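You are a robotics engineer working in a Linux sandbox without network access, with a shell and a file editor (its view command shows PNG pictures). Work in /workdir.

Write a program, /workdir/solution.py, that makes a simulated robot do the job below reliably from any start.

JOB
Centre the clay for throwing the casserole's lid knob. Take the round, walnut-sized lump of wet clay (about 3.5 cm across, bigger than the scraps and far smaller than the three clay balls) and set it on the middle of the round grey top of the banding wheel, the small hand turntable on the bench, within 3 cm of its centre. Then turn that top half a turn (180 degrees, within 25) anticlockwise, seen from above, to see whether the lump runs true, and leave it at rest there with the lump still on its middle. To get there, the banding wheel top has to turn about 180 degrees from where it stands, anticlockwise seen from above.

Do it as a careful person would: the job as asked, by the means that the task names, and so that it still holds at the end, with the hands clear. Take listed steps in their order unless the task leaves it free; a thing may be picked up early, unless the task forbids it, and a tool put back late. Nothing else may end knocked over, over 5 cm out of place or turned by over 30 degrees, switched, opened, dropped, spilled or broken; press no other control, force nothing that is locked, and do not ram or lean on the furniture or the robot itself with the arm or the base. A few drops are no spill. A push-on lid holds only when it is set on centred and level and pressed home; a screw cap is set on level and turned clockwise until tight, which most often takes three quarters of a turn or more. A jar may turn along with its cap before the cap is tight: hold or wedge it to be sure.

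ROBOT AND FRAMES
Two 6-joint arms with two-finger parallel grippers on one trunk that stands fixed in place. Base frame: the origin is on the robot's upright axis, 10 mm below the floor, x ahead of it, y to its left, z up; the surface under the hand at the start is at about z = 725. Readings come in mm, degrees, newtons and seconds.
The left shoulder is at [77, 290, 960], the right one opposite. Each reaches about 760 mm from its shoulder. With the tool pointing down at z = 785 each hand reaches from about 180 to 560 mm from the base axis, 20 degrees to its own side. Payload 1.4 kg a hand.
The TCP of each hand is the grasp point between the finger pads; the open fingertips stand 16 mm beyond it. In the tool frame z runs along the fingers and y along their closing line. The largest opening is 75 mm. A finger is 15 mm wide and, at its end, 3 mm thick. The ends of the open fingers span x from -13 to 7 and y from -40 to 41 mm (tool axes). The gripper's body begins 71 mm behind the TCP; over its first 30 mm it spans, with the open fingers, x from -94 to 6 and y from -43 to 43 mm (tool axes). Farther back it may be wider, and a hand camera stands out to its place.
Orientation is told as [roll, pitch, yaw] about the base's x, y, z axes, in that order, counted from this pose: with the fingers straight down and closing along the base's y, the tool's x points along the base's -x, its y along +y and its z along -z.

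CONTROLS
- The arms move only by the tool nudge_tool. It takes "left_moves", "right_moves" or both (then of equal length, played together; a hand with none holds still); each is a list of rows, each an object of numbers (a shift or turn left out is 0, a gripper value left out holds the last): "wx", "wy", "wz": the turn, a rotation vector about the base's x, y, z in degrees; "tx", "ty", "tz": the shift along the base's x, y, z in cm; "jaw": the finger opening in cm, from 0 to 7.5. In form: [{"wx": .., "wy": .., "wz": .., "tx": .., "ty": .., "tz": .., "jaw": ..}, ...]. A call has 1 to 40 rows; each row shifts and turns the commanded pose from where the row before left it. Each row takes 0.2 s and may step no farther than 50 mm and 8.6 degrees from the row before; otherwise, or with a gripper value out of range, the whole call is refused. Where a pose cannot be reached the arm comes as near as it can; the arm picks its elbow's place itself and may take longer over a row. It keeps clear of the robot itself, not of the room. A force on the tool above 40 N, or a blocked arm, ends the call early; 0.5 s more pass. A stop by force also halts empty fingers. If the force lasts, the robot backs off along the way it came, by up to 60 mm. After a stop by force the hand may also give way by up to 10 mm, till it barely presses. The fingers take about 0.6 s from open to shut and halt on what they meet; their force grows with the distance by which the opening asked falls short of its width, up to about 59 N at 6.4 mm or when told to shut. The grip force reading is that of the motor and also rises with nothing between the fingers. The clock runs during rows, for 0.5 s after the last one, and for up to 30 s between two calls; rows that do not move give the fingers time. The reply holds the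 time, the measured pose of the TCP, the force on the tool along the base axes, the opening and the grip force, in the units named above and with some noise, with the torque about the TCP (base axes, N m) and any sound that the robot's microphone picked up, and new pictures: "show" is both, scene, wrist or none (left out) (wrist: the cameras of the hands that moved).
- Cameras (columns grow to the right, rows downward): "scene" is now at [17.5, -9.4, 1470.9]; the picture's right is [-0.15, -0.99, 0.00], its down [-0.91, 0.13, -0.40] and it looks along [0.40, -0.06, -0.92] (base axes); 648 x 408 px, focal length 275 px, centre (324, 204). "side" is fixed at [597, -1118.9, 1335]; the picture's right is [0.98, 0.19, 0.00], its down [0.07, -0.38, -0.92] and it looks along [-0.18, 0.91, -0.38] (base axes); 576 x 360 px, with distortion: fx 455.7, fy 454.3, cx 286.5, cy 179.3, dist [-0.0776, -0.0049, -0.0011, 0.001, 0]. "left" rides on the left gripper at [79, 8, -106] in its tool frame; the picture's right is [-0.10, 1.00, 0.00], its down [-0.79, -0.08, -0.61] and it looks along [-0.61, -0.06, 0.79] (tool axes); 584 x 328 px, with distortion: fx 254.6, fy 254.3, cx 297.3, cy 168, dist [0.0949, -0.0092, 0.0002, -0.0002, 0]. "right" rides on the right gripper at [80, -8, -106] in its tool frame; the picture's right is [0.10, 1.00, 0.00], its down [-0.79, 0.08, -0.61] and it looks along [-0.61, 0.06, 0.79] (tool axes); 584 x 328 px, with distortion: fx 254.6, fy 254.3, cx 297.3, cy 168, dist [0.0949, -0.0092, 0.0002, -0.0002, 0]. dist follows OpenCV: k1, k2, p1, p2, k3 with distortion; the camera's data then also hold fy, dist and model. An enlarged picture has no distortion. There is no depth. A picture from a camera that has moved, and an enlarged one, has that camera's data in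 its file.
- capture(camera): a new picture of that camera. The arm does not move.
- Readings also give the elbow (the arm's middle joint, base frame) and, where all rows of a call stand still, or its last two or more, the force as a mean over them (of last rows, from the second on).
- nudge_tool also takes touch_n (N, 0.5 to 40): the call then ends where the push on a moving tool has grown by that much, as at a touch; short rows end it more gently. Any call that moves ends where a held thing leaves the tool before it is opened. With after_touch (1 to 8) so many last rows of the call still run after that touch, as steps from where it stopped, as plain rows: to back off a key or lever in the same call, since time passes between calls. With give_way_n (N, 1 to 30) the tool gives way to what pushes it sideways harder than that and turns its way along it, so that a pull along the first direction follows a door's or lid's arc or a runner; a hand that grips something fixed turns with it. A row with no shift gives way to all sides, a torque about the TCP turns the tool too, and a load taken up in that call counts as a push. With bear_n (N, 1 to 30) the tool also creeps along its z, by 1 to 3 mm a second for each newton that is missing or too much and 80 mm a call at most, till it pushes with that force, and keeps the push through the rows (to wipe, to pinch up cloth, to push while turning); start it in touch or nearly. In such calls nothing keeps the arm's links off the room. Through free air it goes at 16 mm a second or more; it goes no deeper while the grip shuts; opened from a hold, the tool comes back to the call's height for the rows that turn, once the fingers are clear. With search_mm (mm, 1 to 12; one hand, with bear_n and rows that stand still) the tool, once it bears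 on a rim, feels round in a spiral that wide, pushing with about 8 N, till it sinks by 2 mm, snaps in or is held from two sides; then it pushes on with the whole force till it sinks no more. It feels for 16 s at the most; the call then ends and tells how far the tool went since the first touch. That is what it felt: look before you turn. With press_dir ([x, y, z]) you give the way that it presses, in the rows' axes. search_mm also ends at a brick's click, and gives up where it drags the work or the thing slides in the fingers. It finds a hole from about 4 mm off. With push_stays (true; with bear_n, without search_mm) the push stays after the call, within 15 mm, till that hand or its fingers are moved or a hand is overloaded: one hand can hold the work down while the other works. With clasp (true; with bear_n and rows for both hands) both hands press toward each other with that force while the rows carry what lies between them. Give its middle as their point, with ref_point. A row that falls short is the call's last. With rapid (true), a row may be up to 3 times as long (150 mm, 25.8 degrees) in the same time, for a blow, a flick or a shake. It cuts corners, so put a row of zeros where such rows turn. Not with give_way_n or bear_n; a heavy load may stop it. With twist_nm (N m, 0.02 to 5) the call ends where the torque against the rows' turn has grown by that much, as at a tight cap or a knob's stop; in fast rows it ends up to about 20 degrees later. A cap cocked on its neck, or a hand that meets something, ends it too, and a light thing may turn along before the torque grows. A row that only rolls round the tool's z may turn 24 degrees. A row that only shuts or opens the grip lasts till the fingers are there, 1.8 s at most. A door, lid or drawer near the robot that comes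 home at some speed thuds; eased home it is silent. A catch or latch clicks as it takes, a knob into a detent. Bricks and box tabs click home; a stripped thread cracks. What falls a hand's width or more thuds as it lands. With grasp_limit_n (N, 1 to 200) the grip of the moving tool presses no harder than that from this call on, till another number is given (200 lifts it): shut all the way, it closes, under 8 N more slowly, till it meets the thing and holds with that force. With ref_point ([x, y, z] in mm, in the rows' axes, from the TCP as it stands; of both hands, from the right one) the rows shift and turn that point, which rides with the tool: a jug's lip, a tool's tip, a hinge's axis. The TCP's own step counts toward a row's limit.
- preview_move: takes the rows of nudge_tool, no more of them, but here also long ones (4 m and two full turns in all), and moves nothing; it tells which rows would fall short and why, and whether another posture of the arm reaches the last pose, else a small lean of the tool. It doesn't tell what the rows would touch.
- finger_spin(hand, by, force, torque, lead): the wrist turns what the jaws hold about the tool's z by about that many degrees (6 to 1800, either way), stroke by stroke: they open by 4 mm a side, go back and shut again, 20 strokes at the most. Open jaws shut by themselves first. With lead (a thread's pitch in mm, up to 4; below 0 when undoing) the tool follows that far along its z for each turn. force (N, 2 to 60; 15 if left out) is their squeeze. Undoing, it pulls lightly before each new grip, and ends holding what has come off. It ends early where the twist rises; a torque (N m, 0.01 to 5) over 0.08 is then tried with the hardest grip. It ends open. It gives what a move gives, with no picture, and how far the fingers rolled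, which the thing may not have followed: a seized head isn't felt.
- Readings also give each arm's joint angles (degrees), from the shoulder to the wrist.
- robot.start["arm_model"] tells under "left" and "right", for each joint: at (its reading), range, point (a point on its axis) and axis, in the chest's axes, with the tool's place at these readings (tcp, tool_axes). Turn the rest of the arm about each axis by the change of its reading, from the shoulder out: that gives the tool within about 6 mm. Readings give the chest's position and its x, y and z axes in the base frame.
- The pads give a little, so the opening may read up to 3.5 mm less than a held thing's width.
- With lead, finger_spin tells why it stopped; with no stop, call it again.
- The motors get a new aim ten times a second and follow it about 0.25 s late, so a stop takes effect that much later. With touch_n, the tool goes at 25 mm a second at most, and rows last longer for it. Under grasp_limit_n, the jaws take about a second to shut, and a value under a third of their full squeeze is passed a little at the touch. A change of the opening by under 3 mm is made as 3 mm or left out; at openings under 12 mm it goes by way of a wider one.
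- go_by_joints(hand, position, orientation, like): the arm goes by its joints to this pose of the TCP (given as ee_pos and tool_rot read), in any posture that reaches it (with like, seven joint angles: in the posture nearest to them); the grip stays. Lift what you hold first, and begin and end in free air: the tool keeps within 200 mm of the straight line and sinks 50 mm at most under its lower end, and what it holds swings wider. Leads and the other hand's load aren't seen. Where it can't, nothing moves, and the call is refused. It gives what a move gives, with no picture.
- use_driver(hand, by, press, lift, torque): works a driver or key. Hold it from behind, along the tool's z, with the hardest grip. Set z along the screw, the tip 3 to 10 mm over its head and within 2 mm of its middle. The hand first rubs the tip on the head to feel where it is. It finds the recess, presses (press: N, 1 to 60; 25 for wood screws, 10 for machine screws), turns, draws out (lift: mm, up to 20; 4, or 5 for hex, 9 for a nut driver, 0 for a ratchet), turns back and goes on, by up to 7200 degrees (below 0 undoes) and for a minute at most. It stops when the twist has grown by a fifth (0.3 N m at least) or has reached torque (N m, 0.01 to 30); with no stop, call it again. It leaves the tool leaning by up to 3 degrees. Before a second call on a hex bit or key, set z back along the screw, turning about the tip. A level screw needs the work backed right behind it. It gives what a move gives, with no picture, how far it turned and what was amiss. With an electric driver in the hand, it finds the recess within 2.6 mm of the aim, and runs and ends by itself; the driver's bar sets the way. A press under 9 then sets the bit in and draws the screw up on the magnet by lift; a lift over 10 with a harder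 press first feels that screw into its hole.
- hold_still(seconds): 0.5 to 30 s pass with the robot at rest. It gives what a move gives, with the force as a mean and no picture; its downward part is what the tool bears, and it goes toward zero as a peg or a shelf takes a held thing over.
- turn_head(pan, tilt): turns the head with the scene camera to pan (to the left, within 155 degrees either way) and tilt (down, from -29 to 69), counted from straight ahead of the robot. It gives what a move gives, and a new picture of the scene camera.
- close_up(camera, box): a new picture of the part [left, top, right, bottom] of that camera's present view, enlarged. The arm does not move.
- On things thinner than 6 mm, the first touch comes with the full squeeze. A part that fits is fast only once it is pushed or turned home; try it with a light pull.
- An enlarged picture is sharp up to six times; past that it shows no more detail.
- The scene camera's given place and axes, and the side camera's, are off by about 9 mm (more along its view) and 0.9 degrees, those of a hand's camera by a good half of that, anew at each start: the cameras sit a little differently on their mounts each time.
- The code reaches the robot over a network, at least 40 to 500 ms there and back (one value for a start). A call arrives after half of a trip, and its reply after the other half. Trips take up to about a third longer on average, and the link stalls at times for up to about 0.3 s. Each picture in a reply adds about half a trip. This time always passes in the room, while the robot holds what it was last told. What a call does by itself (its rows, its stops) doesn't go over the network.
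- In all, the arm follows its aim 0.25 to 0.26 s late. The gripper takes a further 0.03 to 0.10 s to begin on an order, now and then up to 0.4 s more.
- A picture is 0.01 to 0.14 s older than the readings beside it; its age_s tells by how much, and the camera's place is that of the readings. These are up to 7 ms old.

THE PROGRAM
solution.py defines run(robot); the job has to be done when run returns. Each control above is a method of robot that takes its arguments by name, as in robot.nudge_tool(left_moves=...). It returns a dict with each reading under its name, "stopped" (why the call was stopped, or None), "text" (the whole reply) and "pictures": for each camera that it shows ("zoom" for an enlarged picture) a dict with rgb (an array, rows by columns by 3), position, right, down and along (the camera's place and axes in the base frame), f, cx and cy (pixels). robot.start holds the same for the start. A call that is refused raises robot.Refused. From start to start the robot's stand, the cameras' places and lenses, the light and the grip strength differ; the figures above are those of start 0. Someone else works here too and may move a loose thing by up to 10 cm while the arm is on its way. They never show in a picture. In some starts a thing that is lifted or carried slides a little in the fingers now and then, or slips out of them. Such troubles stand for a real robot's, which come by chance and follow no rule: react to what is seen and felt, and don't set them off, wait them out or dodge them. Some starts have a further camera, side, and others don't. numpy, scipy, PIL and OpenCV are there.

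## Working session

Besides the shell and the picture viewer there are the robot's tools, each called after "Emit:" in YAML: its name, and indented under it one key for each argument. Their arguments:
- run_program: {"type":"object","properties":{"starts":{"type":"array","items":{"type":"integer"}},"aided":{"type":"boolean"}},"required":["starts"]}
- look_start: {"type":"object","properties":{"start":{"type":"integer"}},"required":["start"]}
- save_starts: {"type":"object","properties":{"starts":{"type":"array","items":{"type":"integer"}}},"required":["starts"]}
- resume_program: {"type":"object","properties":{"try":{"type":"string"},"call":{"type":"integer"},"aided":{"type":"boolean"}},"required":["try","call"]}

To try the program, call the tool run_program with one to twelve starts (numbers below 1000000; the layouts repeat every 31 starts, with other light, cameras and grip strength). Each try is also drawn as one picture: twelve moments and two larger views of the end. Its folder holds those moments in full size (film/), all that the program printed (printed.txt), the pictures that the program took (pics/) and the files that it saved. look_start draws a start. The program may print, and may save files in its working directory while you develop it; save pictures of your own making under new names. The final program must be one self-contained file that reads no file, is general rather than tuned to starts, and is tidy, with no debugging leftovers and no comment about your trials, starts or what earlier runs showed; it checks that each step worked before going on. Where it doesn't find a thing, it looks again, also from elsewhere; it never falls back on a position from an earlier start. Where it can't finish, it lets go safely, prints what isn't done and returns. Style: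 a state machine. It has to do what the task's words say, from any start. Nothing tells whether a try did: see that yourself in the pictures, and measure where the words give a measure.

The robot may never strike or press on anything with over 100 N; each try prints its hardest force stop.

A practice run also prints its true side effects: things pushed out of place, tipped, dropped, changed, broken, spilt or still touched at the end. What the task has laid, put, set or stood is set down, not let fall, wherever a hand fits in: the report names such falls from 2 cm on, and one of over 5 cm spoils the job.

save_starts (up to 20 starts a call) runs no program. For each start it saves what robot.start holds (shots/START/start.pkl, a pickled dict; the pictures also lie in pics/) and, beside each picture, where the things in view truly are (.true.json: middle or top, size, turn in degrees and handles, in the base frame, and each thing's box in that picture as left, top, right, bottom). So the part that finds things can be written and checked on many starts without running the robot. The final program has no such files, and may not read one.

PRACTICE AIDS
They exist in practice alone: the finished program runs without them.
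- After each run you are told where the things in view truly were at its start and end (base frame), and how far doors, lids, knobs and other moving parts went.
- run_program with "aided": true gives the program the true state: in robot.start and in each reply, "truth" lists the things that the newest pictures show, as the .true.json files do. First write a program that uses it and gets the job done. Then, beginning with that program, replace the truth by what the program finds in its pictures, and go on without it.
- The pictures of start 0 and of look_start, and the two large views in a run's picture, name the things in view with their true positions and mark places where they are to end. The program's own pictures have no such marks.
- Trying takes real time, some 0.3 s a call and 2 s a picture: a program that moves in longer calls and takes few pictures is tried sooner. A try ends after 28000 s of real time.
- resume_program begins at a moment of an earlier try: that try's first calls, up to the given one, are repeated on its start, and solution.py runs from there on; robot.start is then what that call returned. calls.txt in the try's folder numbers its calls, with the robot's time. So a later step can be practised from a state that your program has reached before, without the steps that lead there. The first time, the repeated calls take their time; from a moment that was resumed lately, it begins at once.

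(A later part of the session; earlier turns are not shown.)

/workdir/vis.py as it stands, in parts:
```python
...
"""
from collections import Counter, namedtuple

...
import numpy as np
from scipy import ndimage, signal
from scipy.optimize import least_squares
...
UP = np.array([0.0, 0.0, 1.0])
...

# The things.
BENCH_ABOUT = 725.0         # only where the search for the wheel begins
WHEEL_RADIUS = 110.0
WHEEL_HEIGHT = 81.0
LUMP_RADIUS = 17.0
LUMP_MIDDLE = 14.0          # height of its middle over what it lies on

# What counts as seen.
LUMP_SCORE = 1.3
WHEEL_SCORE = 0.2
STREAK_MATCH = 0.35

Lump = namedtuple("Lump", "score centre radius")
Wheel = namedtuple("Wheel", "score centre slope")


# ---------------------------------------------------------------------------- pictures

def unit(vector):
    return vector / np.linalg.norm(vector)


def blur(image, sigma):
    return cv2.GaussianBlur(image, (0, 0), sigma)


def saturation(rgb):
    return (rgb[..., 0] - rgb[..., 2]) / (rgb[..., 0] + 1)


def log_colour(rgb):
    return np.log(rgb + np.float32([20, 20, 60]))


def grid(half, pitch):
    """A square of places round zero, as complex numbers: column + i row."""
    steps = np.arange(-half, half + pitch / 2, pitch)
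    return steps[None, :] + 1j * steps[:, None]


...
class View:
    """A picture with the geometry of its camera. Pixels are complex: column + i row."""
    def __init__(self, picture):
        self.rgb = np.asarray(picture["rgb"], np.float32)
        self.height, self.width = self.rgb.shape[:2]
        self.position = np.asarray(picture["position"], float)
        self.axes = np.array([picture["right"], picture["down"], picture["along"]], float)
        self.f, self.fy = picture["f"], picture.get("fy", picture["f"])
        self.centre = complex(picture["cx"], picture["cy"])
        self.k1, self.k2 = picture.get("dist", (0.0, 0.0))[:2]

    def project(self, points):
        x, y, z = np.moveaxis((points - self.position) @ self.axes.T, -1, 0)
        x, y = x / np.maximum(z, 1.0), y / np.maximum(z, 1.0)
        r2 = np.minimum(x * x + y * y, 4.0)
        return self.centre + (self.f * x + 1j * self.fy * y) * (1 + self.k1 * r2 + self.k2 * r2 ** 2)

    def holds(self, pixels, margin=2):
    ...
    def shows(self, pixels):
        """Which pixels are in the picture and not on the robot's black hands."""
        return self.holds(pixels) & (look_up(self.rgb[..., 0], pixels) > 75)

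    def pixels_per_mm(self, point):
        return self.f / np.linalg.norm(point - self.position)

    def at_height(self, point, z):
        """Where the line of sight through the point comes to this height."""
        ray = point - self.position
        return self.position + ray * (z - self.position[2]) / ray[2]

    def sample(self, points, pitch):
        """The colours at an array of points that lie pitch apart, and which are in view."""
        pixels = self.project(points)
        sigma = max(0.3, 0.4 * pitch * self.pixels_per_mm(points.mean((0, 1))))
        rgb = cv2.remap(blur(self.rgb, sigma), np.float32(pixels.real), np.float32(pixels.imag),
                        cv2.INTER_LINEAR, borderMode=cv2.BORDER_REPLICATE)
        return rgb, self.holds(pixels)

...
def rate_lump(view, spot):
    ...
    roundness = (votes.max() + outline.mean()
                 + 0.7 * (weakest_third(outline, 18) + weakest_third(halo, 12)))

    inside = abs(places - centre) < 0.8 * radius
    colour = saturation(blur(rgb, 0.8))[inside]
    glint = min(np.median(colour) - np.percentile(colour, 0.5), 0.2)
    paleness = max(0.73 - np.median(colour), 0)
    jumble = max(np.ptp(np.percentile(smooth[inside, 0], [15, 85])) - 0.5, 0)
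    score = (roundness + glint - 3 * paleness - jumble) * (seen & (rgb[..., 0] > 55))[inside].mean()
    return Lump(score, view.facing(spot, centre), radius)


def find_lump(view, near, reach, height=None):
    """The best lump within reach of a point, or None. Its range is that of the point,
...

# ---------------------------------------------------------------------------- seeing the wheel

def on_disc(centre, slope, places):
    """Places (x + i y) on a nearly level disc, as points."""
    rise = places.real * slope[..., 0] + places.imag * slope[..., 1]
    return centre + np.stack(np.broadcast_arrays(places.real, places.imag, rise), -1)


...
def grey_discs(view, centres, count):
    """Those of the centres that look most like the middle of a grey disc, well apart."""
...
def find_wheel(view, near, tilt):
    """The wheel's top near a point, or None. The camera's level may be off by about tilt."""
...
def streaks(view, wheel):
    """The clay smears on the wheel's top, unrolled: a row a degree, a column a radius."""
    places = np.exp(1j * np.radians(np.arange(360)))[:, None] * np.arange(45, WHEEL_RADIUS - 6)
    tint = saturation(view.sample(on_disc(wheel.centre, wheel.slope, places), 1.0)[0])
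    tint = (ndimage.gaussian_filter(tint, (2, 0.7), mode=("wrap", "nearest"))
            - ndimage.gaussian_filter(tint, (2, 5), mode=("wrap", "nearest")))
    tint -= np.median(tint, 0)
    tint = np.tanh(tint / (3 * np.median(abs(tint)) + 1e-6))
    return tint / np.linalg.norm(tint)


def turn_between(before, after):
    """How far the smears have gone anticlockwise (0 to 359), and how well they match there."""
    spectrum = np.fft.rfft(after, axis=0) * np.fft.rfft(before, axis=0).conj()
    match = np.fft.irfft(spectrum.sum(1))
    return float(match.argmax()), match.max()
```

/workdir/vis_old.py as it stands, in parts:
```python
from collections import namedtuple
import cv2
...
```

```bash
cd /workdir && cp vis.py vis_v2.py && python3 - <<'EOF'
s=open('vis.py').read()
s=s.replace("""    score = (roundness + glint - 3 * paleness - jumble) * (seen & (rgb[..., 0] > 55))[inside].mean()
""","""    lit = seen[inside].mean() * (np.median(rgb[inside, 0]) > 40)
    score = (roundness + glint - 3 * paleness - jumble) * lit
""")
s=s.replace("from collections import Counter, namedtuple","from collections import namedtuple")
s=s.replace("from scipy import ndimage, signal","from numpy.linalg import norm\nfrom scipy import ndimage, signal").replace("np.linalg.norm","norm")
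s=s.replace("""        self.f, self.fy = picture["f"], picture.get("fy", picture["f"])
        self.centre = complex(picture["cx"], picture["cy"])
        self.k1, self.k2 = picture.get("dist", (0.0, 0.0))[:2]
""","""        self.f = picture["f"]
        self.centre = complex(picture["cx"], picture["cy"])
""")
s=s.replace("""        x, y = x / np.maximum(z, 1.0), y / np.maximum(z, 1.0)
        r2 = np.minimum(x * x + y * y, 4.0)
        return self.centre + (self.f * x + 1j * self.fy * y) * (1 + self.k1 * r2 + self.k2 * r2 ** 2)
""","""        return self.centre + self.f * (x + 1j * y) / np.maximum(z, 1.0)
""")
s=s.replace('''    def at_height(self, point, z):''','''    def box(self, point, reach):
        """The part of the picture that shows this far to either side of the point."""
        size = np.array([self.width, self.height])
        half = size * min(reach * self.pixels_per_mm(point) / self.width, 0.45)
        pixel = self.project(point)
        middle = np.clip([pixel.real, pixel.imag], half, size - half)
        return [int(edge) for edge in np.r_[middle - half, middle + half]]

    def at_height(self, point, z):''')
a=s.index("# The things.");b=s.index("Lump = namedtuple")
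s=s[:a]+'''# The things.
BENCH_ABOUT = 725.0         # only where the search for the wheel begins
WHEEL_RADIUS = 110.0
WHEEL_HEIGHT = 81.0
LUMP_RADIUS = 17.0
LUMP_MIDDLE = 14.0          # height of its middle over what it lies on
LUMP_WIDTHS = (22.0, 44.0)  # the opening of fingers that hold it

# What counts as seen.
LUMP_SCORE = 1.3
WHEEL_SCORE = 0.23
STREAK_MATCH = 0.22

# What counts as done.
HALF_TURN = 180.0
TURN_TOLERANCE = 9.0
CENTRED_BEFORE_TURN = 17.0
CENTRED_AFTER_TURN = 25.0
MOST_SURVEYS = 14

# The arms.
ARM_SPAN = 494.0            # shoulder to wrist, with the elbow still a little bent
HAND_LENGTH = 240.0         # wrist to TCP
FINGERTIP = 16.0            # TCP to fingertips
OPENING = 6.2               # cm
GENTLE_GRIP = 5.5           # N
PUSH_RADIUS = 83.0          # where the fingertips drive the wheel

# Where to look from: the head's pan and tilt, and how far a hand stands back from and over a thing.
HEAD_POSES = ((0, 57), (-28, 52), (28, 48))
LUMP_LOOKS = ((100, 105), (25, 72), (0, 36))
WHEEL_LOOKS = {"left": ((60, 100), (90, 125), (20, 80)), "right": ((10, 130), (40, 105), (0, 90))}

'''+s[b:]
s=s.replace('''Wheel = namedtuple("Wheel", "score centre slope")
''','''Wheel = namedtuple("Wheel", "score centre slope")
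Sighting = namedtuple("Sighting", "tcp camera lump")


class Setback(Exception):
    """A step did not work."""
''')
s=s.replace('''

# ---------------------------------------------------------------------------- seeing the wheel
''','''

def locate_lump(sightings, guess):
    """The TCP reading that puts the fingers round the lump, and how badly the sightings disagree.

    The error of the hand's orientation reading and the lump's radius are fitted along with it.
    """
    prior, spread = np.r_[guess, 0, 0, 0, LUMP_RADIUS], np.r_[40, 40, 12, 3, 3, 3, 1]

    def misfit(trial):
        place, twist, radius = trial[:3], Rotation.from_rotvec(trial[3:6], degrees=True), trial[6]
        terms = [(trial - prior) / spread]
        for tcp, camera, lump in sightings:
            ray, seen = tcp + twist.apply(place - tcp) - camera, lump.centre - camera
            scale = norm(ray) / norm(seen)
            terms.append((scale * seen - ray) / (1 + 0.02 * norm(place - tcp)))
            terms.append([(scale * lump.radius - radius) / 0.6])
        return np.concatenate(terms)

    fit = least_squares(misfit, prior, x_scale=spread, loss="soft_l1")
    return fit.x[:3], fit.cost


# ---------------------------------------------------------------------------- seeing the wheel
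''')
s=s.replace('''    tint = saturation(view.sample(on_disc(wheel.centre, wheel.slope, places), 1.0)[0])
''','''    points = on_disc(wheel.centre, wheel.slope, places)
    tint = saturation(view.sample(points, 1.0)[0])
''').replace('''    return tint / norm(tint)
''','''    return unit(tint) * view.shows(view.project(points))
''')
s+='''

# ---------------------------------------------------------------------------- the robot

def heading(angle):
    return np.array([np.cos(np.radians(angle)), np.sin(np.radians(angle)), 0.0])


def attitude(yaw, lean):
    """Fingers down and leaning out toward the yaw, closing across it."""
    return Rotation.from_euler("xyz", [0, -lean, yaw], degrees=True)


class Head:
    """The scene camera."""

    def __init__(self, robot):
        self.robot = robot
        self.view = View(robot.start["pictures"]["scene"])

    def turn(self, pan, tilt):
        self.view = View(self.robot.turn_head(pan=pan, tilt=tilt)["pictures"]["scene"])

    def gaze(self, z):
        """The point at this height that it looks straight at."""
        return self.view.at_height(self.view.position + self.view.axes[2], z)

    def look(self, point, reach):
        reply = self.robot.close_up(camera="scene", box=self.view.box(point, reach))
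        return View(reply["pictures"]["zoom"])


class Hand:
    """An arm with its camera. Rows are steps from the commanded pose, which is kept as the aim."""

    def __init__(self, robot, side):
        self.robot, self.side = robot, side
        joints = np.array(robot.start["arm_model"][side]["point"]) + robot.start["chest position"]
        self.root = np.r_[joints[0, :2], joints[1, 2]]
        self.shoulder_offset = norm(joints[1] - self.root)
        self.read(robot.start)
        self.aim = self.first_pose = self.position, self.rotation
        self.first_view = View(robot.start["pictures"][side])
        self.parked = False

    def read(self, reply):
        self.position = np.array(reply[f"{self.side}_ee_pos"])
        self.rotation = Rotation.from_euler("xyz", reply[f"{self.side}_tool_rot"], degrees=True)
        self.width = reply[f"{self.side}_width"]

    def look(self, point, reach):
        position, rotation = self.first_pose
        as_at_first = position + (rotation * self.rotation.inv()).apply(point - self.position)
        reply = self.robot.close_up(camera=self.side, box=self.first_view.box(as_at_first, reach))
        return View(reply["pictures"]["zoom"])

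    def bearing(self, point):
        x, y, _ = point - self.root
        return np.degrees(np.arctan2(y, x))

    def before(self, point, back, up):
        return point - back * heading(self.bearing(point)) + up * UP

    def attitude_for(self, point, *others):
        """Facing the point, with the least lean at which the arm reaches it and the others."""
        offsets = np.array([point, *others]) - self.root
        out, up = norm(offsets[:, :2], axis=1) - self.shoulder_offset, offsets[:, 2]
        for lean in range(8, 56):
            rise, back, _ = HAND_LENGTH * heading(lean)
            if np.hypot(out - back, up + rise).max() < ARM_SPAN:
                break
        return attitude(self.bearing(point), lean)

    def follow(self, poses, jaw=None, **options):
        """Lead the aim through the poses, a row each."""
        rows = []
        for (start, was), (end, now) in zip([self.aim] + poses, poses):
            step = np.r_[(end - start) / 10, (now * was.inv()).as_rotvec(degrees=True)]
            rows.append(dict(zip(("tx", "ty", "tz", "wx", "wy", "wz"), step.tolist())))
        if jaw is not None:
            rows[0]["jaw"] = jaw
        reply = self.robot.nudge_tool(**{f"{self.side}_moves": rows}, **options)
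        self.read(reply)
        self.aim, self.parked = poses[-1], False
        if reply["stopped"] or "out of reach" in reply["text"] or norm(self.aim[0] - self.position) > 40:
            self.aim = self.position, self.rotation
        if reply["stopped"]:
            raise Setback(f"the {self.side} arm stopped: {reply['stopped']}")

    def move(self, point, rotation=None, pace=35.0, jaw=None):
        """Go straight to a pose, by at most the pace in a row."""
        start, was = self.aim
        turn = ((self.attitude_for(point) if rotation is None else rotation) * was.inv()).as_rotvec()
        count = int(min(max(norm(point - start) / pace, np.degrees(norm(turn)) / 7) + 1, 40))
        self.follow([(start + share * (point - start), Rotation.from_rotvec(share * turn) * was)
                     for share in np.arange(1, count + 1) / count], jaw)

    def shift(self, step, pace=10.0):
        self.move(self.aim[0] + step, self.aim[1], pace)

    def lower(self, point, leeway):
        """Sink onto a point that is known to within the leeway, till the hand sinks no more."""
        heights = [self.position[2]]
        while True:
            miss = point - self.position
            steer = np.clip(0.6 * miss[:2], -2.5, 2.5) * (miss[2] < -10)
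            self.shift(np.r_[steer, -3.0])
            heights.append(self.position[2])
            above, pressed = heights[-1] - point[2], heights[-1] - self.aim[0][2]
            stalled = len(heights) > 3 and heights[-4] - heights[-1] < 3
            if stalled and pressed > 4 and above < leeway:
                return
            if stalled and pressed > 24 or len(heights) > 50:
                raise Setback(f"something is in the way of the {self.side} hand")
            if above < -leeway:
                raise Setback(f"the {self.side} hand felt nothing under it")

    def relax(self):
        """Take the push off what the hand touches, without moving."""
        self.move(self.position, self.rotation, pace=6.0)

    def rise(self, height):
        self.shift(height * UP)

    def set_fingers(self, jaw):
        self.follow([self.aim], jaw, grasp_limit_n=GENTLE_GRIP)

    def holds_lump(self):
        self.read(self.robot.hold_still(seconds=0.7))
        return LUMP_WIDTHS[0] < self.width < LUMP_WIDTHS[1]

    def park(self):
        """Go up clear of the bench, then aside out of the head's view."""
        if self.parked:
            return
        if self.position[2] < self.root[2] - 30:
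            reach = norm(self.position[:2] - self.root[:2])
            self.move(self.before(self.position, 0.1 * reach, self.root[2] - self.position[2]), pace=25.0)
        aside = heading(np.copysign(36, self.root[1]))
        self.move(self.root + 305 * aside + 55 * UP, pace=42.0)
        self.parked = True


# ---------------------------------------------------------------------------- the job

class Job:
    """The state machine: each state does its step, checks it and returns the next state.

    survey -> reach -> grasp -> carry -> set_down -> survey -> turn -> survey -> finish;
    any setback leads by way of recover back to survey.
    """

    def __init__(self, robot):
        self.robot = robot
        self.head, self.left, self.right = Head(robot), Hand(robot, "left"), Hand(robot, "right")
        self.surveys = 0
        self.wheel = None       # as the head sees it
        self.smears = None      # the pattern on its top before anything touched it
        self.turned = 0.0
        self.goal = None        # the angle to turn it to, fixed when turning begins
        self.lump = None        # where the lump lies, or was taken from
        self.seat = None        # where the left hand is to set it down
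        self.leeway = 0.0       # how well the height of the seat is known
        self.set_by_hand = False
        self.centred = False

    # Looking.

    def wheel_candidates(self):
        if self.wheel:
            yield self.wheel.centre
        for pose in HEAD_POSES:
            self.head.turn(*pose)
            middle = self.head.gaze(BENCH_ABOUT + WHEEL_HEIGHT)
            centres = on_disc(middle, np.zeros(2), grid(380, 8).ravel())
            yield from grey_discs(self.head.look(middle, 560), centres, 3)

    def look_for_wheel(self):
        """Find the wheel with the head and return the picture that shows it."""
        for candidate in self.wheel_candidates():
            view = self.head.look(candidate, 240)
            wheel = find_wheel(view, candidate, tilt=1.0)
            if wheel:
                self.wheel = wheel
                return view
        raise Setback("the banding wheel is not in sight")

    def read_turn(self, view=None):
        """Bring the wheel's angle up to date from its smears, and return the change."""
        view = view or self.head.look(self.wheel.centre, 240)
        angle, match = turn_between(self.smears, streaks(view, self.wheel))
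        if match < STREAK_MATCH:
            raise Setback("the smears on the wheel can't be made out")
        change = (angle - self.turned + 180) % 360 - 180
        self.turned += change
        return change

    def look_for_lump(self):
        """Search the bench with the head, then more widely, then from the left hand."""
        height = self.wheel.centre[2] - WHEEL_HEIGHT + LUMP_MIDDLE
        for camera, xs, ys in ((self.head, (400, 660), (-60, 240)),
                               (self.head, (300, 530, 760), (-230, 100)),
                               (self.left, (450, 650), (-100, 50, 200))):
            lumps = []
            for spot in (np.array([x, y, height]) for x in xs for y in ys):
                if camera is self.left:
                    self.left.move(self.left.before(spot, 130, 210), jaw=7.5)
                lumps.append(find_lump(camera.look(spot, 215), spot, 250, height))
            if any(lumps):
                return max(filter(None, lumps), key=lambda lump: lump.score).centre
        raise Setback("the lump is not in sight")

    def sight_wheel(self, hand):
        """The wheel's middle as this hand's readings have it, and how well its height is known."""
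        for back, up in WHEEL_LOOKS[hand.side]:
            hand.move(hand.before(self.wheel.centre, back, up), pace=28.0)
            wheel = find_wheel(hand.look(self.wheel.centre, 260), self.wheel.centre, tilt=3.5)
            if wheel:
                levelling = Rotation.from_rotvec([-wheel.slope[1], wheel.slope[0], 0])
                return hand.position + levelling.apply(wheel.centre - hand.position), 24.0
        self.read_turn()
        return self.wheel.centre, 45.0

    # States.

    def survey(self):
        """With the hands out of the way, see how things stand and choose the next step."""
        self.surveys += 1
        self.left.park()
        self.right.park()
        view = self.look_for_wheel()
        if self.smears is None:
            self.smears = streaks(view, self.wheel)
        self.read_turn(view)
        middle = self.wheel.centre + LUMP_MIDDLE * UP
        lump = find_lump(view, middle, WHEEL_RADIUS, middle[2])
        offset = norm(lump.centre - middle) if lump else np.inf
        limit = CENTRED_BEFORE_TURN if self.goal is None else CENTRED_AFTER_TURN
        self.centred = self.set_by_hand and offset < limit
        if self.centred and self.goal is None:
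            self.goal = HALF_TURN + np.clip(self.turned / 2, -10, 10)
        if self.centred and abs(self.goal - self.turned) < TURN_TOLERANCE:
            print(f"The lump is {offset:.0f} mm from the middle; the top has turned {self.turned:.0f} degrees.")
            return self.finish
        if self.surveys >= MOST_SURVEYS:
            return self.give_up
        if self.centred:
            return self.turn
        self.lump = lump.centre if offset < WHEEL_RADIUS else self.look_for_lump()
        return self.reach

    def reach(self):
        """Bring the open left hand over the lump, looking at it from ever nearer."""
        hand, guess, sightings = self.left, self.lump, []
        for back, up in LUMP_LOOKS:
            rotation = hand.attitude_for(self.lump, self.lump + 45 * UP, self.wheel.centre + 45 * UP)
            hand.move(hand.before(self.lump, back, up), rotation, jaw=OPENING)
            lump = find_lump(hand.look(self.lump, 75 + 0.4 * back), self.lump, 30 + 0.4 * back)
            if not lump:
                raise Setback("the lump is not where it was seen")
            sightings.append(Sighting(hand.position, hand.camera, lump))
            self.lump, discord = locate_lump(sightings, guess)
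            if discord > 12:
                raise Setback("the sightings of the lump don't agree")
        return self.grasp

    def grasp(self):
        """Feel down till the fingertips rest beside the lump, and close on it gently."""
        self.left.lower(self.lump, 20.0)
        self.left.relax()
        self.set_by_hand = False
        self.left.set_fingers(0.0)
        if not self.left.holds_lump():
            raise Setback("the fingers did not close on the lump")
        return self.carry

    def carry(self):
        """Lift the lump clear of its neighbours and bring it over the middle of the wheel."""
        hand = self.left
        hand.rise(35)
        hand.move(hand.before(self.lump, 70, self.wheel.centre[2] + 75 - self.lump[2]), pace=22.0)
        middle, self.leeway = self.sight_wheel(hand)
        self.seat = middle + LUMP_MIDDLE * UP
        over = self.seat + (self.leeway + 8) * UP
        hand.move(over, hand.attitude_for(over, self.lump), pace=15.0)
        if not hand.holds_lump():
            raise Setback("the lump has slipped out")
        return self.set_down

    def set_down(self):
        """Lower the lump till the wheel bears it, and let go."""
        self.left.lower(self.seat, self.leeway)
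        self.left.relax()
        self.set_by_hand = self.left.holds_lump()
        self.left.set_fingers(OPENING)
        self.left.rise(45)
        return self.survey

    def turn(self):
        """Press the shut right fingertips on the top and lead it round, watching its smears.

        The stroke ends at the far side, where the arm's sway on lifting points through the axle.
        """
        hand = self.right
        hand.set_fingers(0.0)
        middle, leeway = self.sight_wheel(hand)
        far = hand.bearing(middle)
        angle = far - (self.goal - self.turned)
        rotation = hand.attitude_for(middle + PUSH_RADIUS * heading(far) + 50 * UP)
        touch = middle + PUSH_RADIUS * heading(angle) + FINGERTIP * UP
        hand.move(touch + (leeway + 15) * UP, rotation, pace=20.0)
        hand.lower(touch, leeway)
        pivot = np.r_[middle[:2], hand.aim[0][2] - 3]
        for _ in range(6):
            sweep = np.clip(self.goal - self.turned, -80, 80)
            if abs(sweep) < 3:
                break
            angles = np.linspace(angle, angle + sweep, int(abs(sweep) / 3.5) + 2)[1:]
            hand.follow([(pivot + PUSH_RADIUS * heading(a), rotation) for a in angles])
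            angle += sweep
            if abs(self.read_turn() - sweep) > 35:
                raise Setback("the top does not follow the fingers")
        hand.relax()
        hand.rise(45)
        return self.survey

    def finish(self):
        """Make sure that the top is at rest."""
        self.robot.hold_still(seconds=1.5)
        if abs(self.read_turn()) > 1:
            raise Setback("the top is still turning")
        print("Done.")
        return None

    def recover(self):
        """Put a held lump back, and lift the hands off whatever they touch."""
        if self.left.holds_lump():
            self.left.rise(35)
            self.left.move(self.left.before(self.lump, 70, self.wheel.centre[2] + 75 - self.lump[2]))
            self.left.move(self.lump + 40 * UP, pace=15.0)
            self.left.lower(self.lump, 35.0)
        for hand in (self.left, self.right):
            if not hand.parked:
                hand.relax()
                if hand is self.left:
                    hand.set_fingers(OPENING)
                hand.rise(45)
                hand.park()
        return self.survey if self.surveys < MOST_SURVEYS else self.give_up

    def give_up(self):
        if not self.centred:
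            print("Not done: the lump is not on the middle of the wheel.")
        if abs(self.turned - HALF_TURN) > 2 * TURN_TOLERANCE:
            print(f"Not done: the top has turned {self.turned:.0f} degrees, not half a turn.")
        return None


def run(robot):
    job = Job(robot)
    state, setbacks = job.survey, 0
    while state:
        try:
            state = state()
        except (Setback, robot.Refused) as trouble:
            print(f"{state.__name__}: {trouble}")
            setbacks += 1
            state = job.recover if setbacks <= 2 * MOST_SURVEYS else job.give_up
'''
s=s.replace('''            lump = find_lump(hand.look(self.lump, 75 + 0.4 * back), self.lump, 30 + 0.4 * back)
''','''            view = hand.look(self.lump, 75 + 0.4 * back)
            lump = find_lump(view, self.lump, 30 + 0.4 * back)
''').replace("hand.camera,","view.position,")
open('main.py','w').write(s)
EOF
cat > dbg.py <<'EOF'


# ---- debug wrapper
import pickle as _pk
np.set_printoptions(precision=1,suppress=True,linewidth=200)
_LOG=[]
def _p(*a):
    with open('dbg.txt','a') as f: print(*a,file=f)
def _wrap(name):
    f=globals()[name]
    def g(*a,**k):
        r=f(*a,**k)
        if name in('find_lump','find_wheel'):
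            _p('  ',name,'near',a[1],'->',r and ('%.2f'%r.score,r.centre,np.degrees(r[2]) if name=='find_wheel' else round(float(r[2]),1)))
            _LOG.append((name,r and tuple(r)))
        else: _p('  ',name,r[0],'%.2f'%r[1]);_LOG.append((name,r))
        return r
    globals()[name]=g
for _n in('find_lump','find_wheel','locate_lump','turn_between'): _wrap(_n)
def _wm(cls,name):
    f=getattr(cls,name)
    def g(s,*a,**k):
        if name!='follow': _p('==',name,*[x for x in a if isinstance(x,(float,int,np.ndarray))]);_LOG.append((name,[x for x in a if isinstance(x,(float,int,np.ndarray))]));return f(s,*a,**k)
        try: return f(s,*a,**k)
        finally:
            r=_LOG[-1][1];t={x['name']:x for x in r.get('truth',[])} if isinstance(r,dict) else {}
            if isinstance(r,dict) and 'stopped' in r: _p('  ',r['clock'],s.side[0],len(a[0]),'pos',s.position,'err',s.position-a[0][-1][0],'lean',-r[s.side+'_tool_rot'][1],'w',s.width,'Fz',r[s.side+'_wrist_force'][2],t.get('small clay lump',{}).get('centre',''),t.get('banding wheel top',{}).get('now',''),r['stopped'] or '','SHORT '+r['text'][:300] if 'reach' in r['text'] or 'short' in r['text'] else '')
    g.__name__=name;setattr(cls,name,g)
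for _n in('survey','reach','grasp','carry','set_down','turn','finish','recover','give_up'): _wm(Job,_n)
for _n in('follow','lower','relax'): _wm(Hand,_n)
class _R:
    def __init__(s,r): s._r=r;s.start=r.start;s.Refused=r.Refused
    def __getattr__(s,n):
        def g(**k):
            r=getattr(s._r,n)(**k);q=dict(r);q['pictures']={c:{a:b for a,b in p.items() if a!='rgb'} for c,p in r.get('pictures',{}).items()}
            _LOG.append((n,q));return r
        return g
_run=run
def run(robot):
    try: _run(_R(robot))
    finally: _pk.dump(_LOG,open('log.pkl','wb'))
EOF
cat main.py dbg.py > solution.py && python3 -c "import solution" && wc -l main.py
```

```text
719 main.py
```

Emit:
run_program:
  starts: [0,17,5,12]
  aided: true

```text
start 0: the program ran to its end; ended at 639 s after 642 calls; force stops 0; side effects: clay ball small is still touched; picture: runs/006_start0/film.png
truly, at the start (base frame, mm): small clay lump middle [655.0, 177.0, 739.0]; banding wheel top [404.0, -193.0, 806.0], turned 169.0 degrees; banding wheel top middle [404.0, -193.0, 797.0], turned to -0.0 degrees (shut 0.0, open 360.0); banding wheel middle [404.0, -193.0, 750.0], turned 169.0 degrees; muddy round sponge middle [540.0, 223.0, 736.0]; middle-sized clay ball middle [580.0, -5.0, 756.0]; wet clay dab middle [508.0, 294.0, 738.0]; pointed wooden rib middle [599.0, 158.0, 728.0], turned -91.0 degrees; top bench drawer middle [412.0, -126.0, 584.0], slid to 0.0 (shut 0.0, open 360.0)
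truly, at the end (base frame, mm): small clay lump middle [274.0, 498.0, 1002.0]; banding wheel top [404.0, -193.0, 806.0], turned 131.0 degrees; banding wheel top middle [404.0, -193.0, 797.0], turned to -37.8 degrees (shut 0.0, open 360.0); dry clay scrap middle [318.0, -542.0, 730.0], turned -91.0 degrees; dry clay scrap middle [268.0, -541.0, 727.0], turned -91.0 degrees; plaster block middle [327.0, -643.0, 742.0], turned -91.0 degrees; kitchen scale tare button middle [516.0, -576.0, 744.0], slid to -0.0 (shut 0.0, open 2.0); wet clay dab middle [508.0, 294.0, 738.0]; kitchen scale middle [599.0, -516.0, 734.0], turned -87.0 degrees; muddy loop tool middle [333.0, -816.0, 732.0], turned -91.0 degrees; banding wheel middle [404.0, -193.0, 750.0], turned 169.0 degrees; dry clay crumb middle [540.0, 481.0, 652.0], turned -71.0 degrees; dry clay crumb middle [541.0, 512.0, 647.0], turned -91.0 degrees; muddy round sponge middle [540.0, 223.0, 736.0]
truly, parts that move: banding wheel top turns from 0 (shut) to 360 (open) degrees: -0 at the start, -37.8 to 16.9 on the way, -37.8 at the end; top bench drawer slides from 0 (shut) to 360 (open) mm: 0 at the start, 0 to 0 on the way, 0 at the end; kitchen scale tare button slides from 0 (shut) to 2 (open) mm: -0 at the start, -0 to -0 on the way, -0 at the end
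grasp: the fingers did not close on the lump
survey: the lump is not in sight
survey: the lump is not in sight
reach: the lump is not where it was seen
survey: the lump is not in sight
survey: the lump is not in sight
survey: the lump is not in sight
Not done: the lump is not on the middle of the wheel.
Not done: the top has turned -38 degrees, not half a turn.

start 17: the program ran to its end; ended at 148 s after 112 calls; force stops 0; side effects: none; picture: runs/006_start17/film.png
truly, at the start (base frame, mm): small clay lump middle [643.0, 300.0, 734.0]; banding wheel top [436.0, -96.0, 802.0], turned 175.0 degrees; banding wheel top middle [436.0, -96.0, 793.0], turned to -0.0 degrees (shut 0.0, open 360.0); banding wheel middle [436.0, -96.0, 746.0], turned 175.0 degrees; muddy round sponge middle [524.0, 333.0, 732.0]; middle-sized clay ball middle [590.0, 110.0, 752.0]; wet clay dab middle [485.0, 399.0, 733.0]; pointed wooden rib middle [590.0, 275.0, 724.0], turned -85.0 degrees; top bench drawer middle [436.0, -29.0, 580.0], slid to 0.0 (shut 0.0, open 360.0); small clay ball middle [709.0, 96.0, 749.0]; dry clay scrap middle [690.0, 342.0, 727.0], turned 15.0 degrees; square wooden rib middle [662.0, 393.0, 723.0], turned -85.0 degrees
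truly, at the end (base frame, mm): small clay lump middle [427.0, -100.0, 815.0]; banding wheel top [436.0, -96.0, 802.0], turned -2.0 degrees; banding wheel top middle [436.0, -96.0, 793.0], turned to 182.1 degrees (shut 0.0, open 360.0); dry clay scrap middle [340.0, -456.0, 723.0], turned -85.0 degrees; dry clay scrap middle [390.0, -452.0, 726.0], turned -85.0 degrees; plaster block middle [410.0, -552.0, 738.0], turned -85.0 degrees; wet clay dab middle [485.0, 399.0, 733.0]; muddy loop tool middle [436.0, -723.0, 728.0], turned -85.0 degrees; muddy round sponge middle [524.0, 333.0, 732.0]; kitchen scale tare button middle [590.0, -464.0, 740.0], slid to -0.0 (shut 0.0, open 2.0); dry clay crumb middle [496.0, 589.0, 648.0], turned -65.0 degrees; dry clay crumb middle [519.0, 505.0, 642.0], turned -75.0 degrees; dry clay crumb middle [493.0, 620.0, 643.0], turned -85.0 degrees
truly, parts that move: banding wheel top turns from 0 (shut) to 360 (open) degrees: -0 at the start, -0 to 182.1 on the way, 182.1 at the end; top bench drawer slides from 0 (shut) to 360 (open) mm: 0 at the start, 0 to 0 on the way, 0 at the end; kitchen scale tare button slides from 0 (shut) to 2 (open) mm: -0 at the start, -0 to -0 on the way, -0 at the end; middle bench drawer slides from 0 (shut) to 360 (open) mm: 0 at the start, 0 to 0 on the way, 0 at the end
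The lump is 11 mm from the middle; the top has turned 182 degrees.
Done.

start 5: the program ran to its end; ended at 1081 s after 1102 calls; force stops 0; side effects: none; picture: runs/006_start5/film.png
truly, at the start (base frame, mm): small clay lump middle [656.0, 193.0, 735.0]; banding wheel top [405.0, -176.0, 802.0], turned 169.0 degrees; banding wheel top middle [405.0, -176.0, 794.0], turned to -0.0 degrees (shut 0.0, open 360.0); banding wheel middle [405.0, -176.0, 746.0], turned 169.0 degrees; middle-sized clay ball middle [581.0, 11.0, 752.0]; muddy round sponge middle [541.0, 239.0, 733.0]; wet clay dab middle [510.0, 310.0, 734.0]; top bench drawer middle [413.0, -110.0, 581.0], slid to 0.0 (shut 0.0, open 360.0); pointed wooden rib middle [600.0, 174.0, 724.0], turned -91.0 degrees
truly, at the end (base frame, mm): small clay lump middle [376.0, -110.0, 817.0]; banding wheel top [405.0, -176.0, 802.0], turned -61.0 degrees; banding wheel top middle [405.0, -176.0, 794.0], turned to 130.4 degrees (shut 0.0, open 360.0); dry clay scrap middle [319.0, -525.0, 727.0], turned -91.0 degrees; plaster block middle [328.0, -626.0, 738.0], turned -91.0 degrees; kitchen scale tare button middle [516.0, -559.0, 741.0], slid to -0.0 (shut 0.0, open 2.0); wet clay dab middle [510.0, 310.0, 734.0]; kitchen scale middle [599.0, -500.0, 730.0], turned -87.0 degrees; muddy loop tool middle [333.0, -799.0, 729.0], turned -91.0 degrees; banding wheel middle [405.0, -176.0, 746.0], turned 169.0 degrees; muddy round sponge middle [541.0, 239.0, 733.0]; dry clay crumb middle [542.0, 498.0, 649.0], turned -71.0 degrees
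truly, parts that move: banding wheel top turns from 0 (shut) to 360 (open) degrees: -0 at the start, -0 to 130.4 on the way, 130.4 at the end; top bench drawer slides from 0 (shut) to 360 (open) mm: 0 at the start, 0 to 0 on the way, 0 at the end; kitchen scale tare button slides from 0 (shut) to 2 (open) mm: -0 at the start, -0 to -0 on the way, -0 at the end; middle bench drawer slides from 0 (shut) to 360 (open) mm: 0 at the start, 0 to 0 on the way, 0 at the end
set_down: something is in the way of the left hand
recover: something is in the way of the left hand
set_down: something is in the way of the left hand
recover: the left arm stopped: stopped in row 3 (left hand): the held thing left the tool; the commanded pose is now the measured one
Not done: the lump is not on the middle of the wheel.
Not done: the top has turned 130 degrees, not half a turn.

start 12: the program ran to its end; ended at 1062 s after 906 calls; force stops 0; side effects: none; picture: runs/006_start12/film.png
truly, at the start (base frame, mm): small clay lump middle [618.0, 255.0, 735.0]; banding wheel top [420.0, -145.0, 802.0], turned 177.0 degrees; banding wheel top middle [420.0, -145.0, 794.0], turned to -0.0 degrees (shut 0.0, open 360.0); banding wheel middle [420.0, -145.0, 747.0], turned 177.0 degrees; middle-sized clay ball middle [569.0, 64.0, 753.0]; muddy round sponge middle [498.0, 285.0, 733.0]; wet clay dab middle [457.0, 351.0, 734.0]; top bench drawer middle [418.0, -79.0, 581.0], slid to 0.0 (shut 0.0, open 360.0); pointed wooden rib middle [565.0, 229.0, 725.0], turned -83.0 degrees
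truly, at the end (base frame, mm): small clay lump middle [400.0, -89.0, 816.0]; banding wheel top [420.0, -145.0, 802.0], turned 154.0 degrees; banding wheel top middle [420.0, -145.0, 794.0], turned to -22.5 degrees (shut 0.0, open 360.0); dry clay scrap middle [333.0, -508.0, 724.0], turned -83.0 degrees; dry clay scrap middle [382.0, -502.0, 727.0], turned -83.0 degrees; plaster block middle [405.0, -602.0, 739.0], turned -83.0 degrees; wet clay dab middle [457.0, 351.0, 734.0]; kitchen scale tare button middle [583.0, -510.0, 741.0], slid to -0.0 (shut 0.0, open 2.0); muddy round sponge middle [498.0, 285.0, 733.0]; dry clay crumb middle [463.0, 541.0, 649.0], turned -63.0 degrees; muddy loop tool middle [435.0, -772.0, 729.0], turned -83.0 degrees; dry clay crumb middle [459.0, 571.0, 644.0], turned -83.0 degrees; dry clay crumb middle [489.0, 457.0, 643.0], turned -73.0 degrees; wet clay casserole middle [599.0, 631.0, 770.0]; dry clay crumb middle [530.0, 465.0, 643.0], turned -13.0 degrees; dry clay crumb middle [540.0, 445.0, 643.0], turned 17.0 degrees
truly, parts that move: banding wheel top turns from 0 (shut) to 360 (open) degrees: -0 at the start, -22.5 to -0 on the way, -22.5 at the end; top bench drawer slides from 0 (shut) to 360 (open) mm: 0 at the start, 0 to 0 on the way, 0 at the end; kitchen scale tare button slides from 0 (shut) to 2 (open) mm: -0 at the start, -0 to -0 on the way, -0 at the end; middle bench drawer slides from 0 (shut) to 360 (open) mm: 0 at the start, 0 to 0 on the way, 0 at the end
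Not done: the lump is not on the middle of the wheel.
Not done: the top has turned -22 degrees, not half a turn.
```

```bash
cd /workdir && head -85 runs/006_start12/dbg.txt | cut -c1-170 | sed 's/array//g; s/  */ /g'
```

```text
== survey
 2.3 l 8 pos [ 305.2 479.2 1015.4] err [-1.7 0. 0.4] lean 7.8 w 75.0 Fz -5.3 [618.0, 255.0, 735.0] -0.0 
 5.2 r 10 pos [ 305.3 -478.3 1015.7] err [-1.6 1.1 0.7] lean 8.1 w 75.0 Fz -3.7 [618.0, 255.0, 735.0] -0.0 
 find_wheel near [848.8 147.7 806. ] -> None
 find_wheel near [200.8 115.7 806. ] -> None
 find_wheel near [ 416.8 -132.3 806. ] -> ('0.67', ([ 429.9, -137.9, 777.1]), ([-1.2, 0.6]))
 turn_between 0.0 1.00
 find_lump near [ 429.9 -137.9 791.1] -> None
 find_lump near [400. -60. 710.1] -> None
 find_lump near [400. 240. 710.1] -> None
 find_lump near [660. -60. 710.1] -> None
 find_lump near [660. 240. 710.1] -> ('1.80', ([626.2, 265.9, 710.2]), 17.1)
== reach
 16.2 l 11 pos [524.9 275.2 817.5] err [-1.4 3.3 2.3] lean 16.8 w 61.9 Fz 0.5 [618.0, 255.0, 735.0] -0.0 
 find_lump near [626.2 265.9 710.2] -> ('1.67', ([636.7, 248.5, 723.7]), 18.9)
 locate_lump [625.5 251.2 728. ] 1.34
 18.2 l 3 pos [602.4 256.2 804.6] err [1.8 2.9 4.6] lean 18.1 w 61.9 Fz 0.4 [618.0, 255.0, 735.0] -0.0 
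 find_lump near [625.5 251.2 728. ] -> ('1.86', ([625.5, 249.5, 728.1]), 18.7)
 locate_lump [618.7 251. 735.1] 1.69
 19.8 l 1 pos [621.7 253.6 775.8] err [3. 2.6 4.7] lean 18.1 w 61.9 Fz 0.3 [618.0, 255.0, 735.0] -0.0 
 find_lump near [618.7 251. 735.1] -> ('2.09', ([622.6, 250.5, 738.8]), 18.1)
 locate_lump [618.6 251.3 742.2] 2.82
== grasp
== lower [618.6 251.3 742.2] 20.0
 21.2 l 1 pos [614.7 253.2 763.1] err [-2.2 3.6 -5. ] lean 16.4 w 61.9 Fz 0.3 [618.0, 255.0, 735.0] -0.0 
 22.2 l 1 pos [623.4 251.1 772. ] err [4.2 2.7 6.9] lean 18.2 w 61.9 Fz 1.7 [618.0, 255.0, 735.0] -0.0 
 23.2 l 1 pos [612.1 251.8 751.2] err [ -4.6 3.3 -10.9] lean 15.6 w 61.9 Fz -2.3 [618.0, 255.0, 735.0] -0.0 
 24.2 l 1 pos [612.5 251.9 749.4] err [-4.2 3.4 -9.7] lean 15.7 w 61.9 Fz -1.6 [618.0, 255.0, 735.0] -0.0 
 25.3 l 1 pos [614.5 251.7 749. ] err [-2.2 3.2 -7.1] lean 16.2 w 61.9 Fz -2.7 [618.0, 255.0, 735.0] -0.0 
 26.3 l 1 pos [612.6 251.9 744. ] err [-4.1 3.4 -9.1] lean 15.8 w 61.9 Fz -1.7 [618.0, 255.0, 735.0] -0.0 
 27.3 l 1 pos [612.7 252. 743.8] err [-4. 3.5 -6.3] lean 15.9 w 61.9 Fz -0.4 [618.0, 255.0, 735.0] -0.0 
 28.3 l 1 pos [614.3 251.8 744. ] err [-2.4 3.3 -3.1] lean 16.3 w 61.9 Fz -1.1 [618.0, 255.0, 735.0] -0.0 
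 29.3 l 1 pos [615.6 251.7 741.9] err [-1.1 3.2 -2.2] lean 16.6 w 61.9 Fz 0.7 [618.0, 255.0, 735.0] -0.0 
 30.3 l 1 pos [615.7 251.9 742.1] err [-1. 3.4 1. ] lean 16.7 w 61.9 Fz -0.4 [618.0, 255.0, 735.0] -0.0 
 31.3 l 1 pos [616.6 251.6 741.5] err [-0.1 3.1 3.4] lean 16.9 w 61.9 Fz 1.9 [618.0, 255.0, 735.0] -0.0 
 32.3 l 1 pos [616.8 251.5 741.2] err [0.1 3. 6.1] lean 17.0 w 61.9 Fz 1.9 [618.0, 255.0, 735.0] -0.0 
== relax
 33.5 l 2 pos [618.1 252.4 741.7] err [1.3 0.9 0.5] lean 17.2 w 61.9 Fz 1.2 [618.0, 255.0, 735.0] -0.0 
 36.3 l 1 pos [618.6 252.5 744.2] err [1.8 1. 3. ] lean 17.3 w 33.2 Fz 0.6 [618.0, 255.0, 735.0] -0.0 
== carry
 39.6 l 4 pos [616.1 252.7 774.3] err [-0.7 1.2 -1.9] lean 16.6 w 33.1 Fz -0.1 [614.0, 255.0, 765.0] -0.0 
 41.4 l 5 pos [547.4 258.7 842.4] err [-1.5 1.4 -9.7] lean 6.9 w 33.1 Fz -0.1 [546.0, 260.0, 834.0] -0.0 
 45.0 l 14 pos [402.5 -67.2 877.4] err [11.4 24.9 0.3] lean 8.7 w 33.1 Fz -0.8 [403.0, -61.0, 866.0] -0.0 SHORT clock: 45.0
left_ee_pos: [402.5, -67.2, 877.4]
left_tool_rot: [-0.1, -8.7, -46.5]
left_wrist_force: [-2.9, 3.4, -0.8]
left_wrist_torque: [-0.05, -0.03, 0.02]
left_width: 33.1
left_grip_force: 5.8
left_joint angles: [46.9, 68.4, 0.0, 20.6, 82.3, 90.0, 0.5]
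left_elbow: [241.0, 105.9, 1057.0]
left hand
 find_wheel near [ 429.9 -137.9 777.1] -> ('0.39', ([ 415.9, -151.3, 811. ]), ([ 1. , -0.2]))
 47.2 l 6 pos [404. -75.8 873.4] err [-10.7 75.2 17. ] lean 9.9 w 33.1 Fz 0.6 [405.0, -69.0, 862.0] -0.0 SHORT clock: 47.2
left_ee_pos: [404.0, -75.8, 873.4]
left_tool_rot: [-0.1, -9.9, -47.1]
left_wrist_force: [-1.5, 2.1, 0.6]
left_wrist_torque: [-0.01, 0.04, 0.02]
left_width: 33.1
left_grip_force: 5.1
left_joint angles: [47.5, 70.8, 0.0, 16.6, 82.6, 90.0, 0.4]
left_elbow: [242.0, 101.0, 1047.0]
left hand o
== set_down
== lower [ 414.7 -151. 824.4] 24.0
 49.7 l 1 pos [404. -77.2 869.7] err [-2.5 1.1 -0.7] lean 9.9 w 33.1 Fz 1.1 [405.0, -70.0, 859.0] -0.0 
 50.7 l 1 pos [404. -77.1 869.9] err [-5. 3.7 2.5] lean 9.9 w 33.1 Fz 1.2 [405.0, -70.0, 859.0] -0.0 SHORT clock: 50.7
left_ee_pos: [404.0, -77.1, 869.9]
left_tool_rot: [-0.1, -9.9, -47.2]
left_wrist_force: [0.0, 1.4, 1.2]
left_wrist_torque: [0.04, 0.04, 0.0]
left_width: 33.1
left_grip_force: 5.4
left_joint angles: [47.6, 72.2, 0.0, 14.7, 83.2, 90.0, 0.4]
left_elbow: [243.0, 99.9, 1041.0]
left hand out o
 51.6 l 1 pos [404.9 -78. 865.7] err [-1.6 1.6 -1.2] lean 9.8 w 33.1 Fz 1.3 [406.0, -71.0, 855.0] -0.0 
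 52.6 l 1 pos [404.8 -78.1 865.9] err [-4.2 4. 2. ] lean 9.8 w 33.1 Fz 0.5 [406.0, -71.0, 855.0] -0.0 SHORT clock: 52.6
left_ee_pos: [404.8, -78.1, 865.9]
left_tool_rot: [-0.1, -9.8, -47.2]
left_wrist_force: [-0.1, 0.3, 0.5]
left_wrist_torque: [0.07, 0.01, 0.03]
left_width: 33.1
left_grip_force: 5.1
left_joint angles: [47.6, 72.7, 0.0, 14.5, 83.0, 90.0, 0.4]
```

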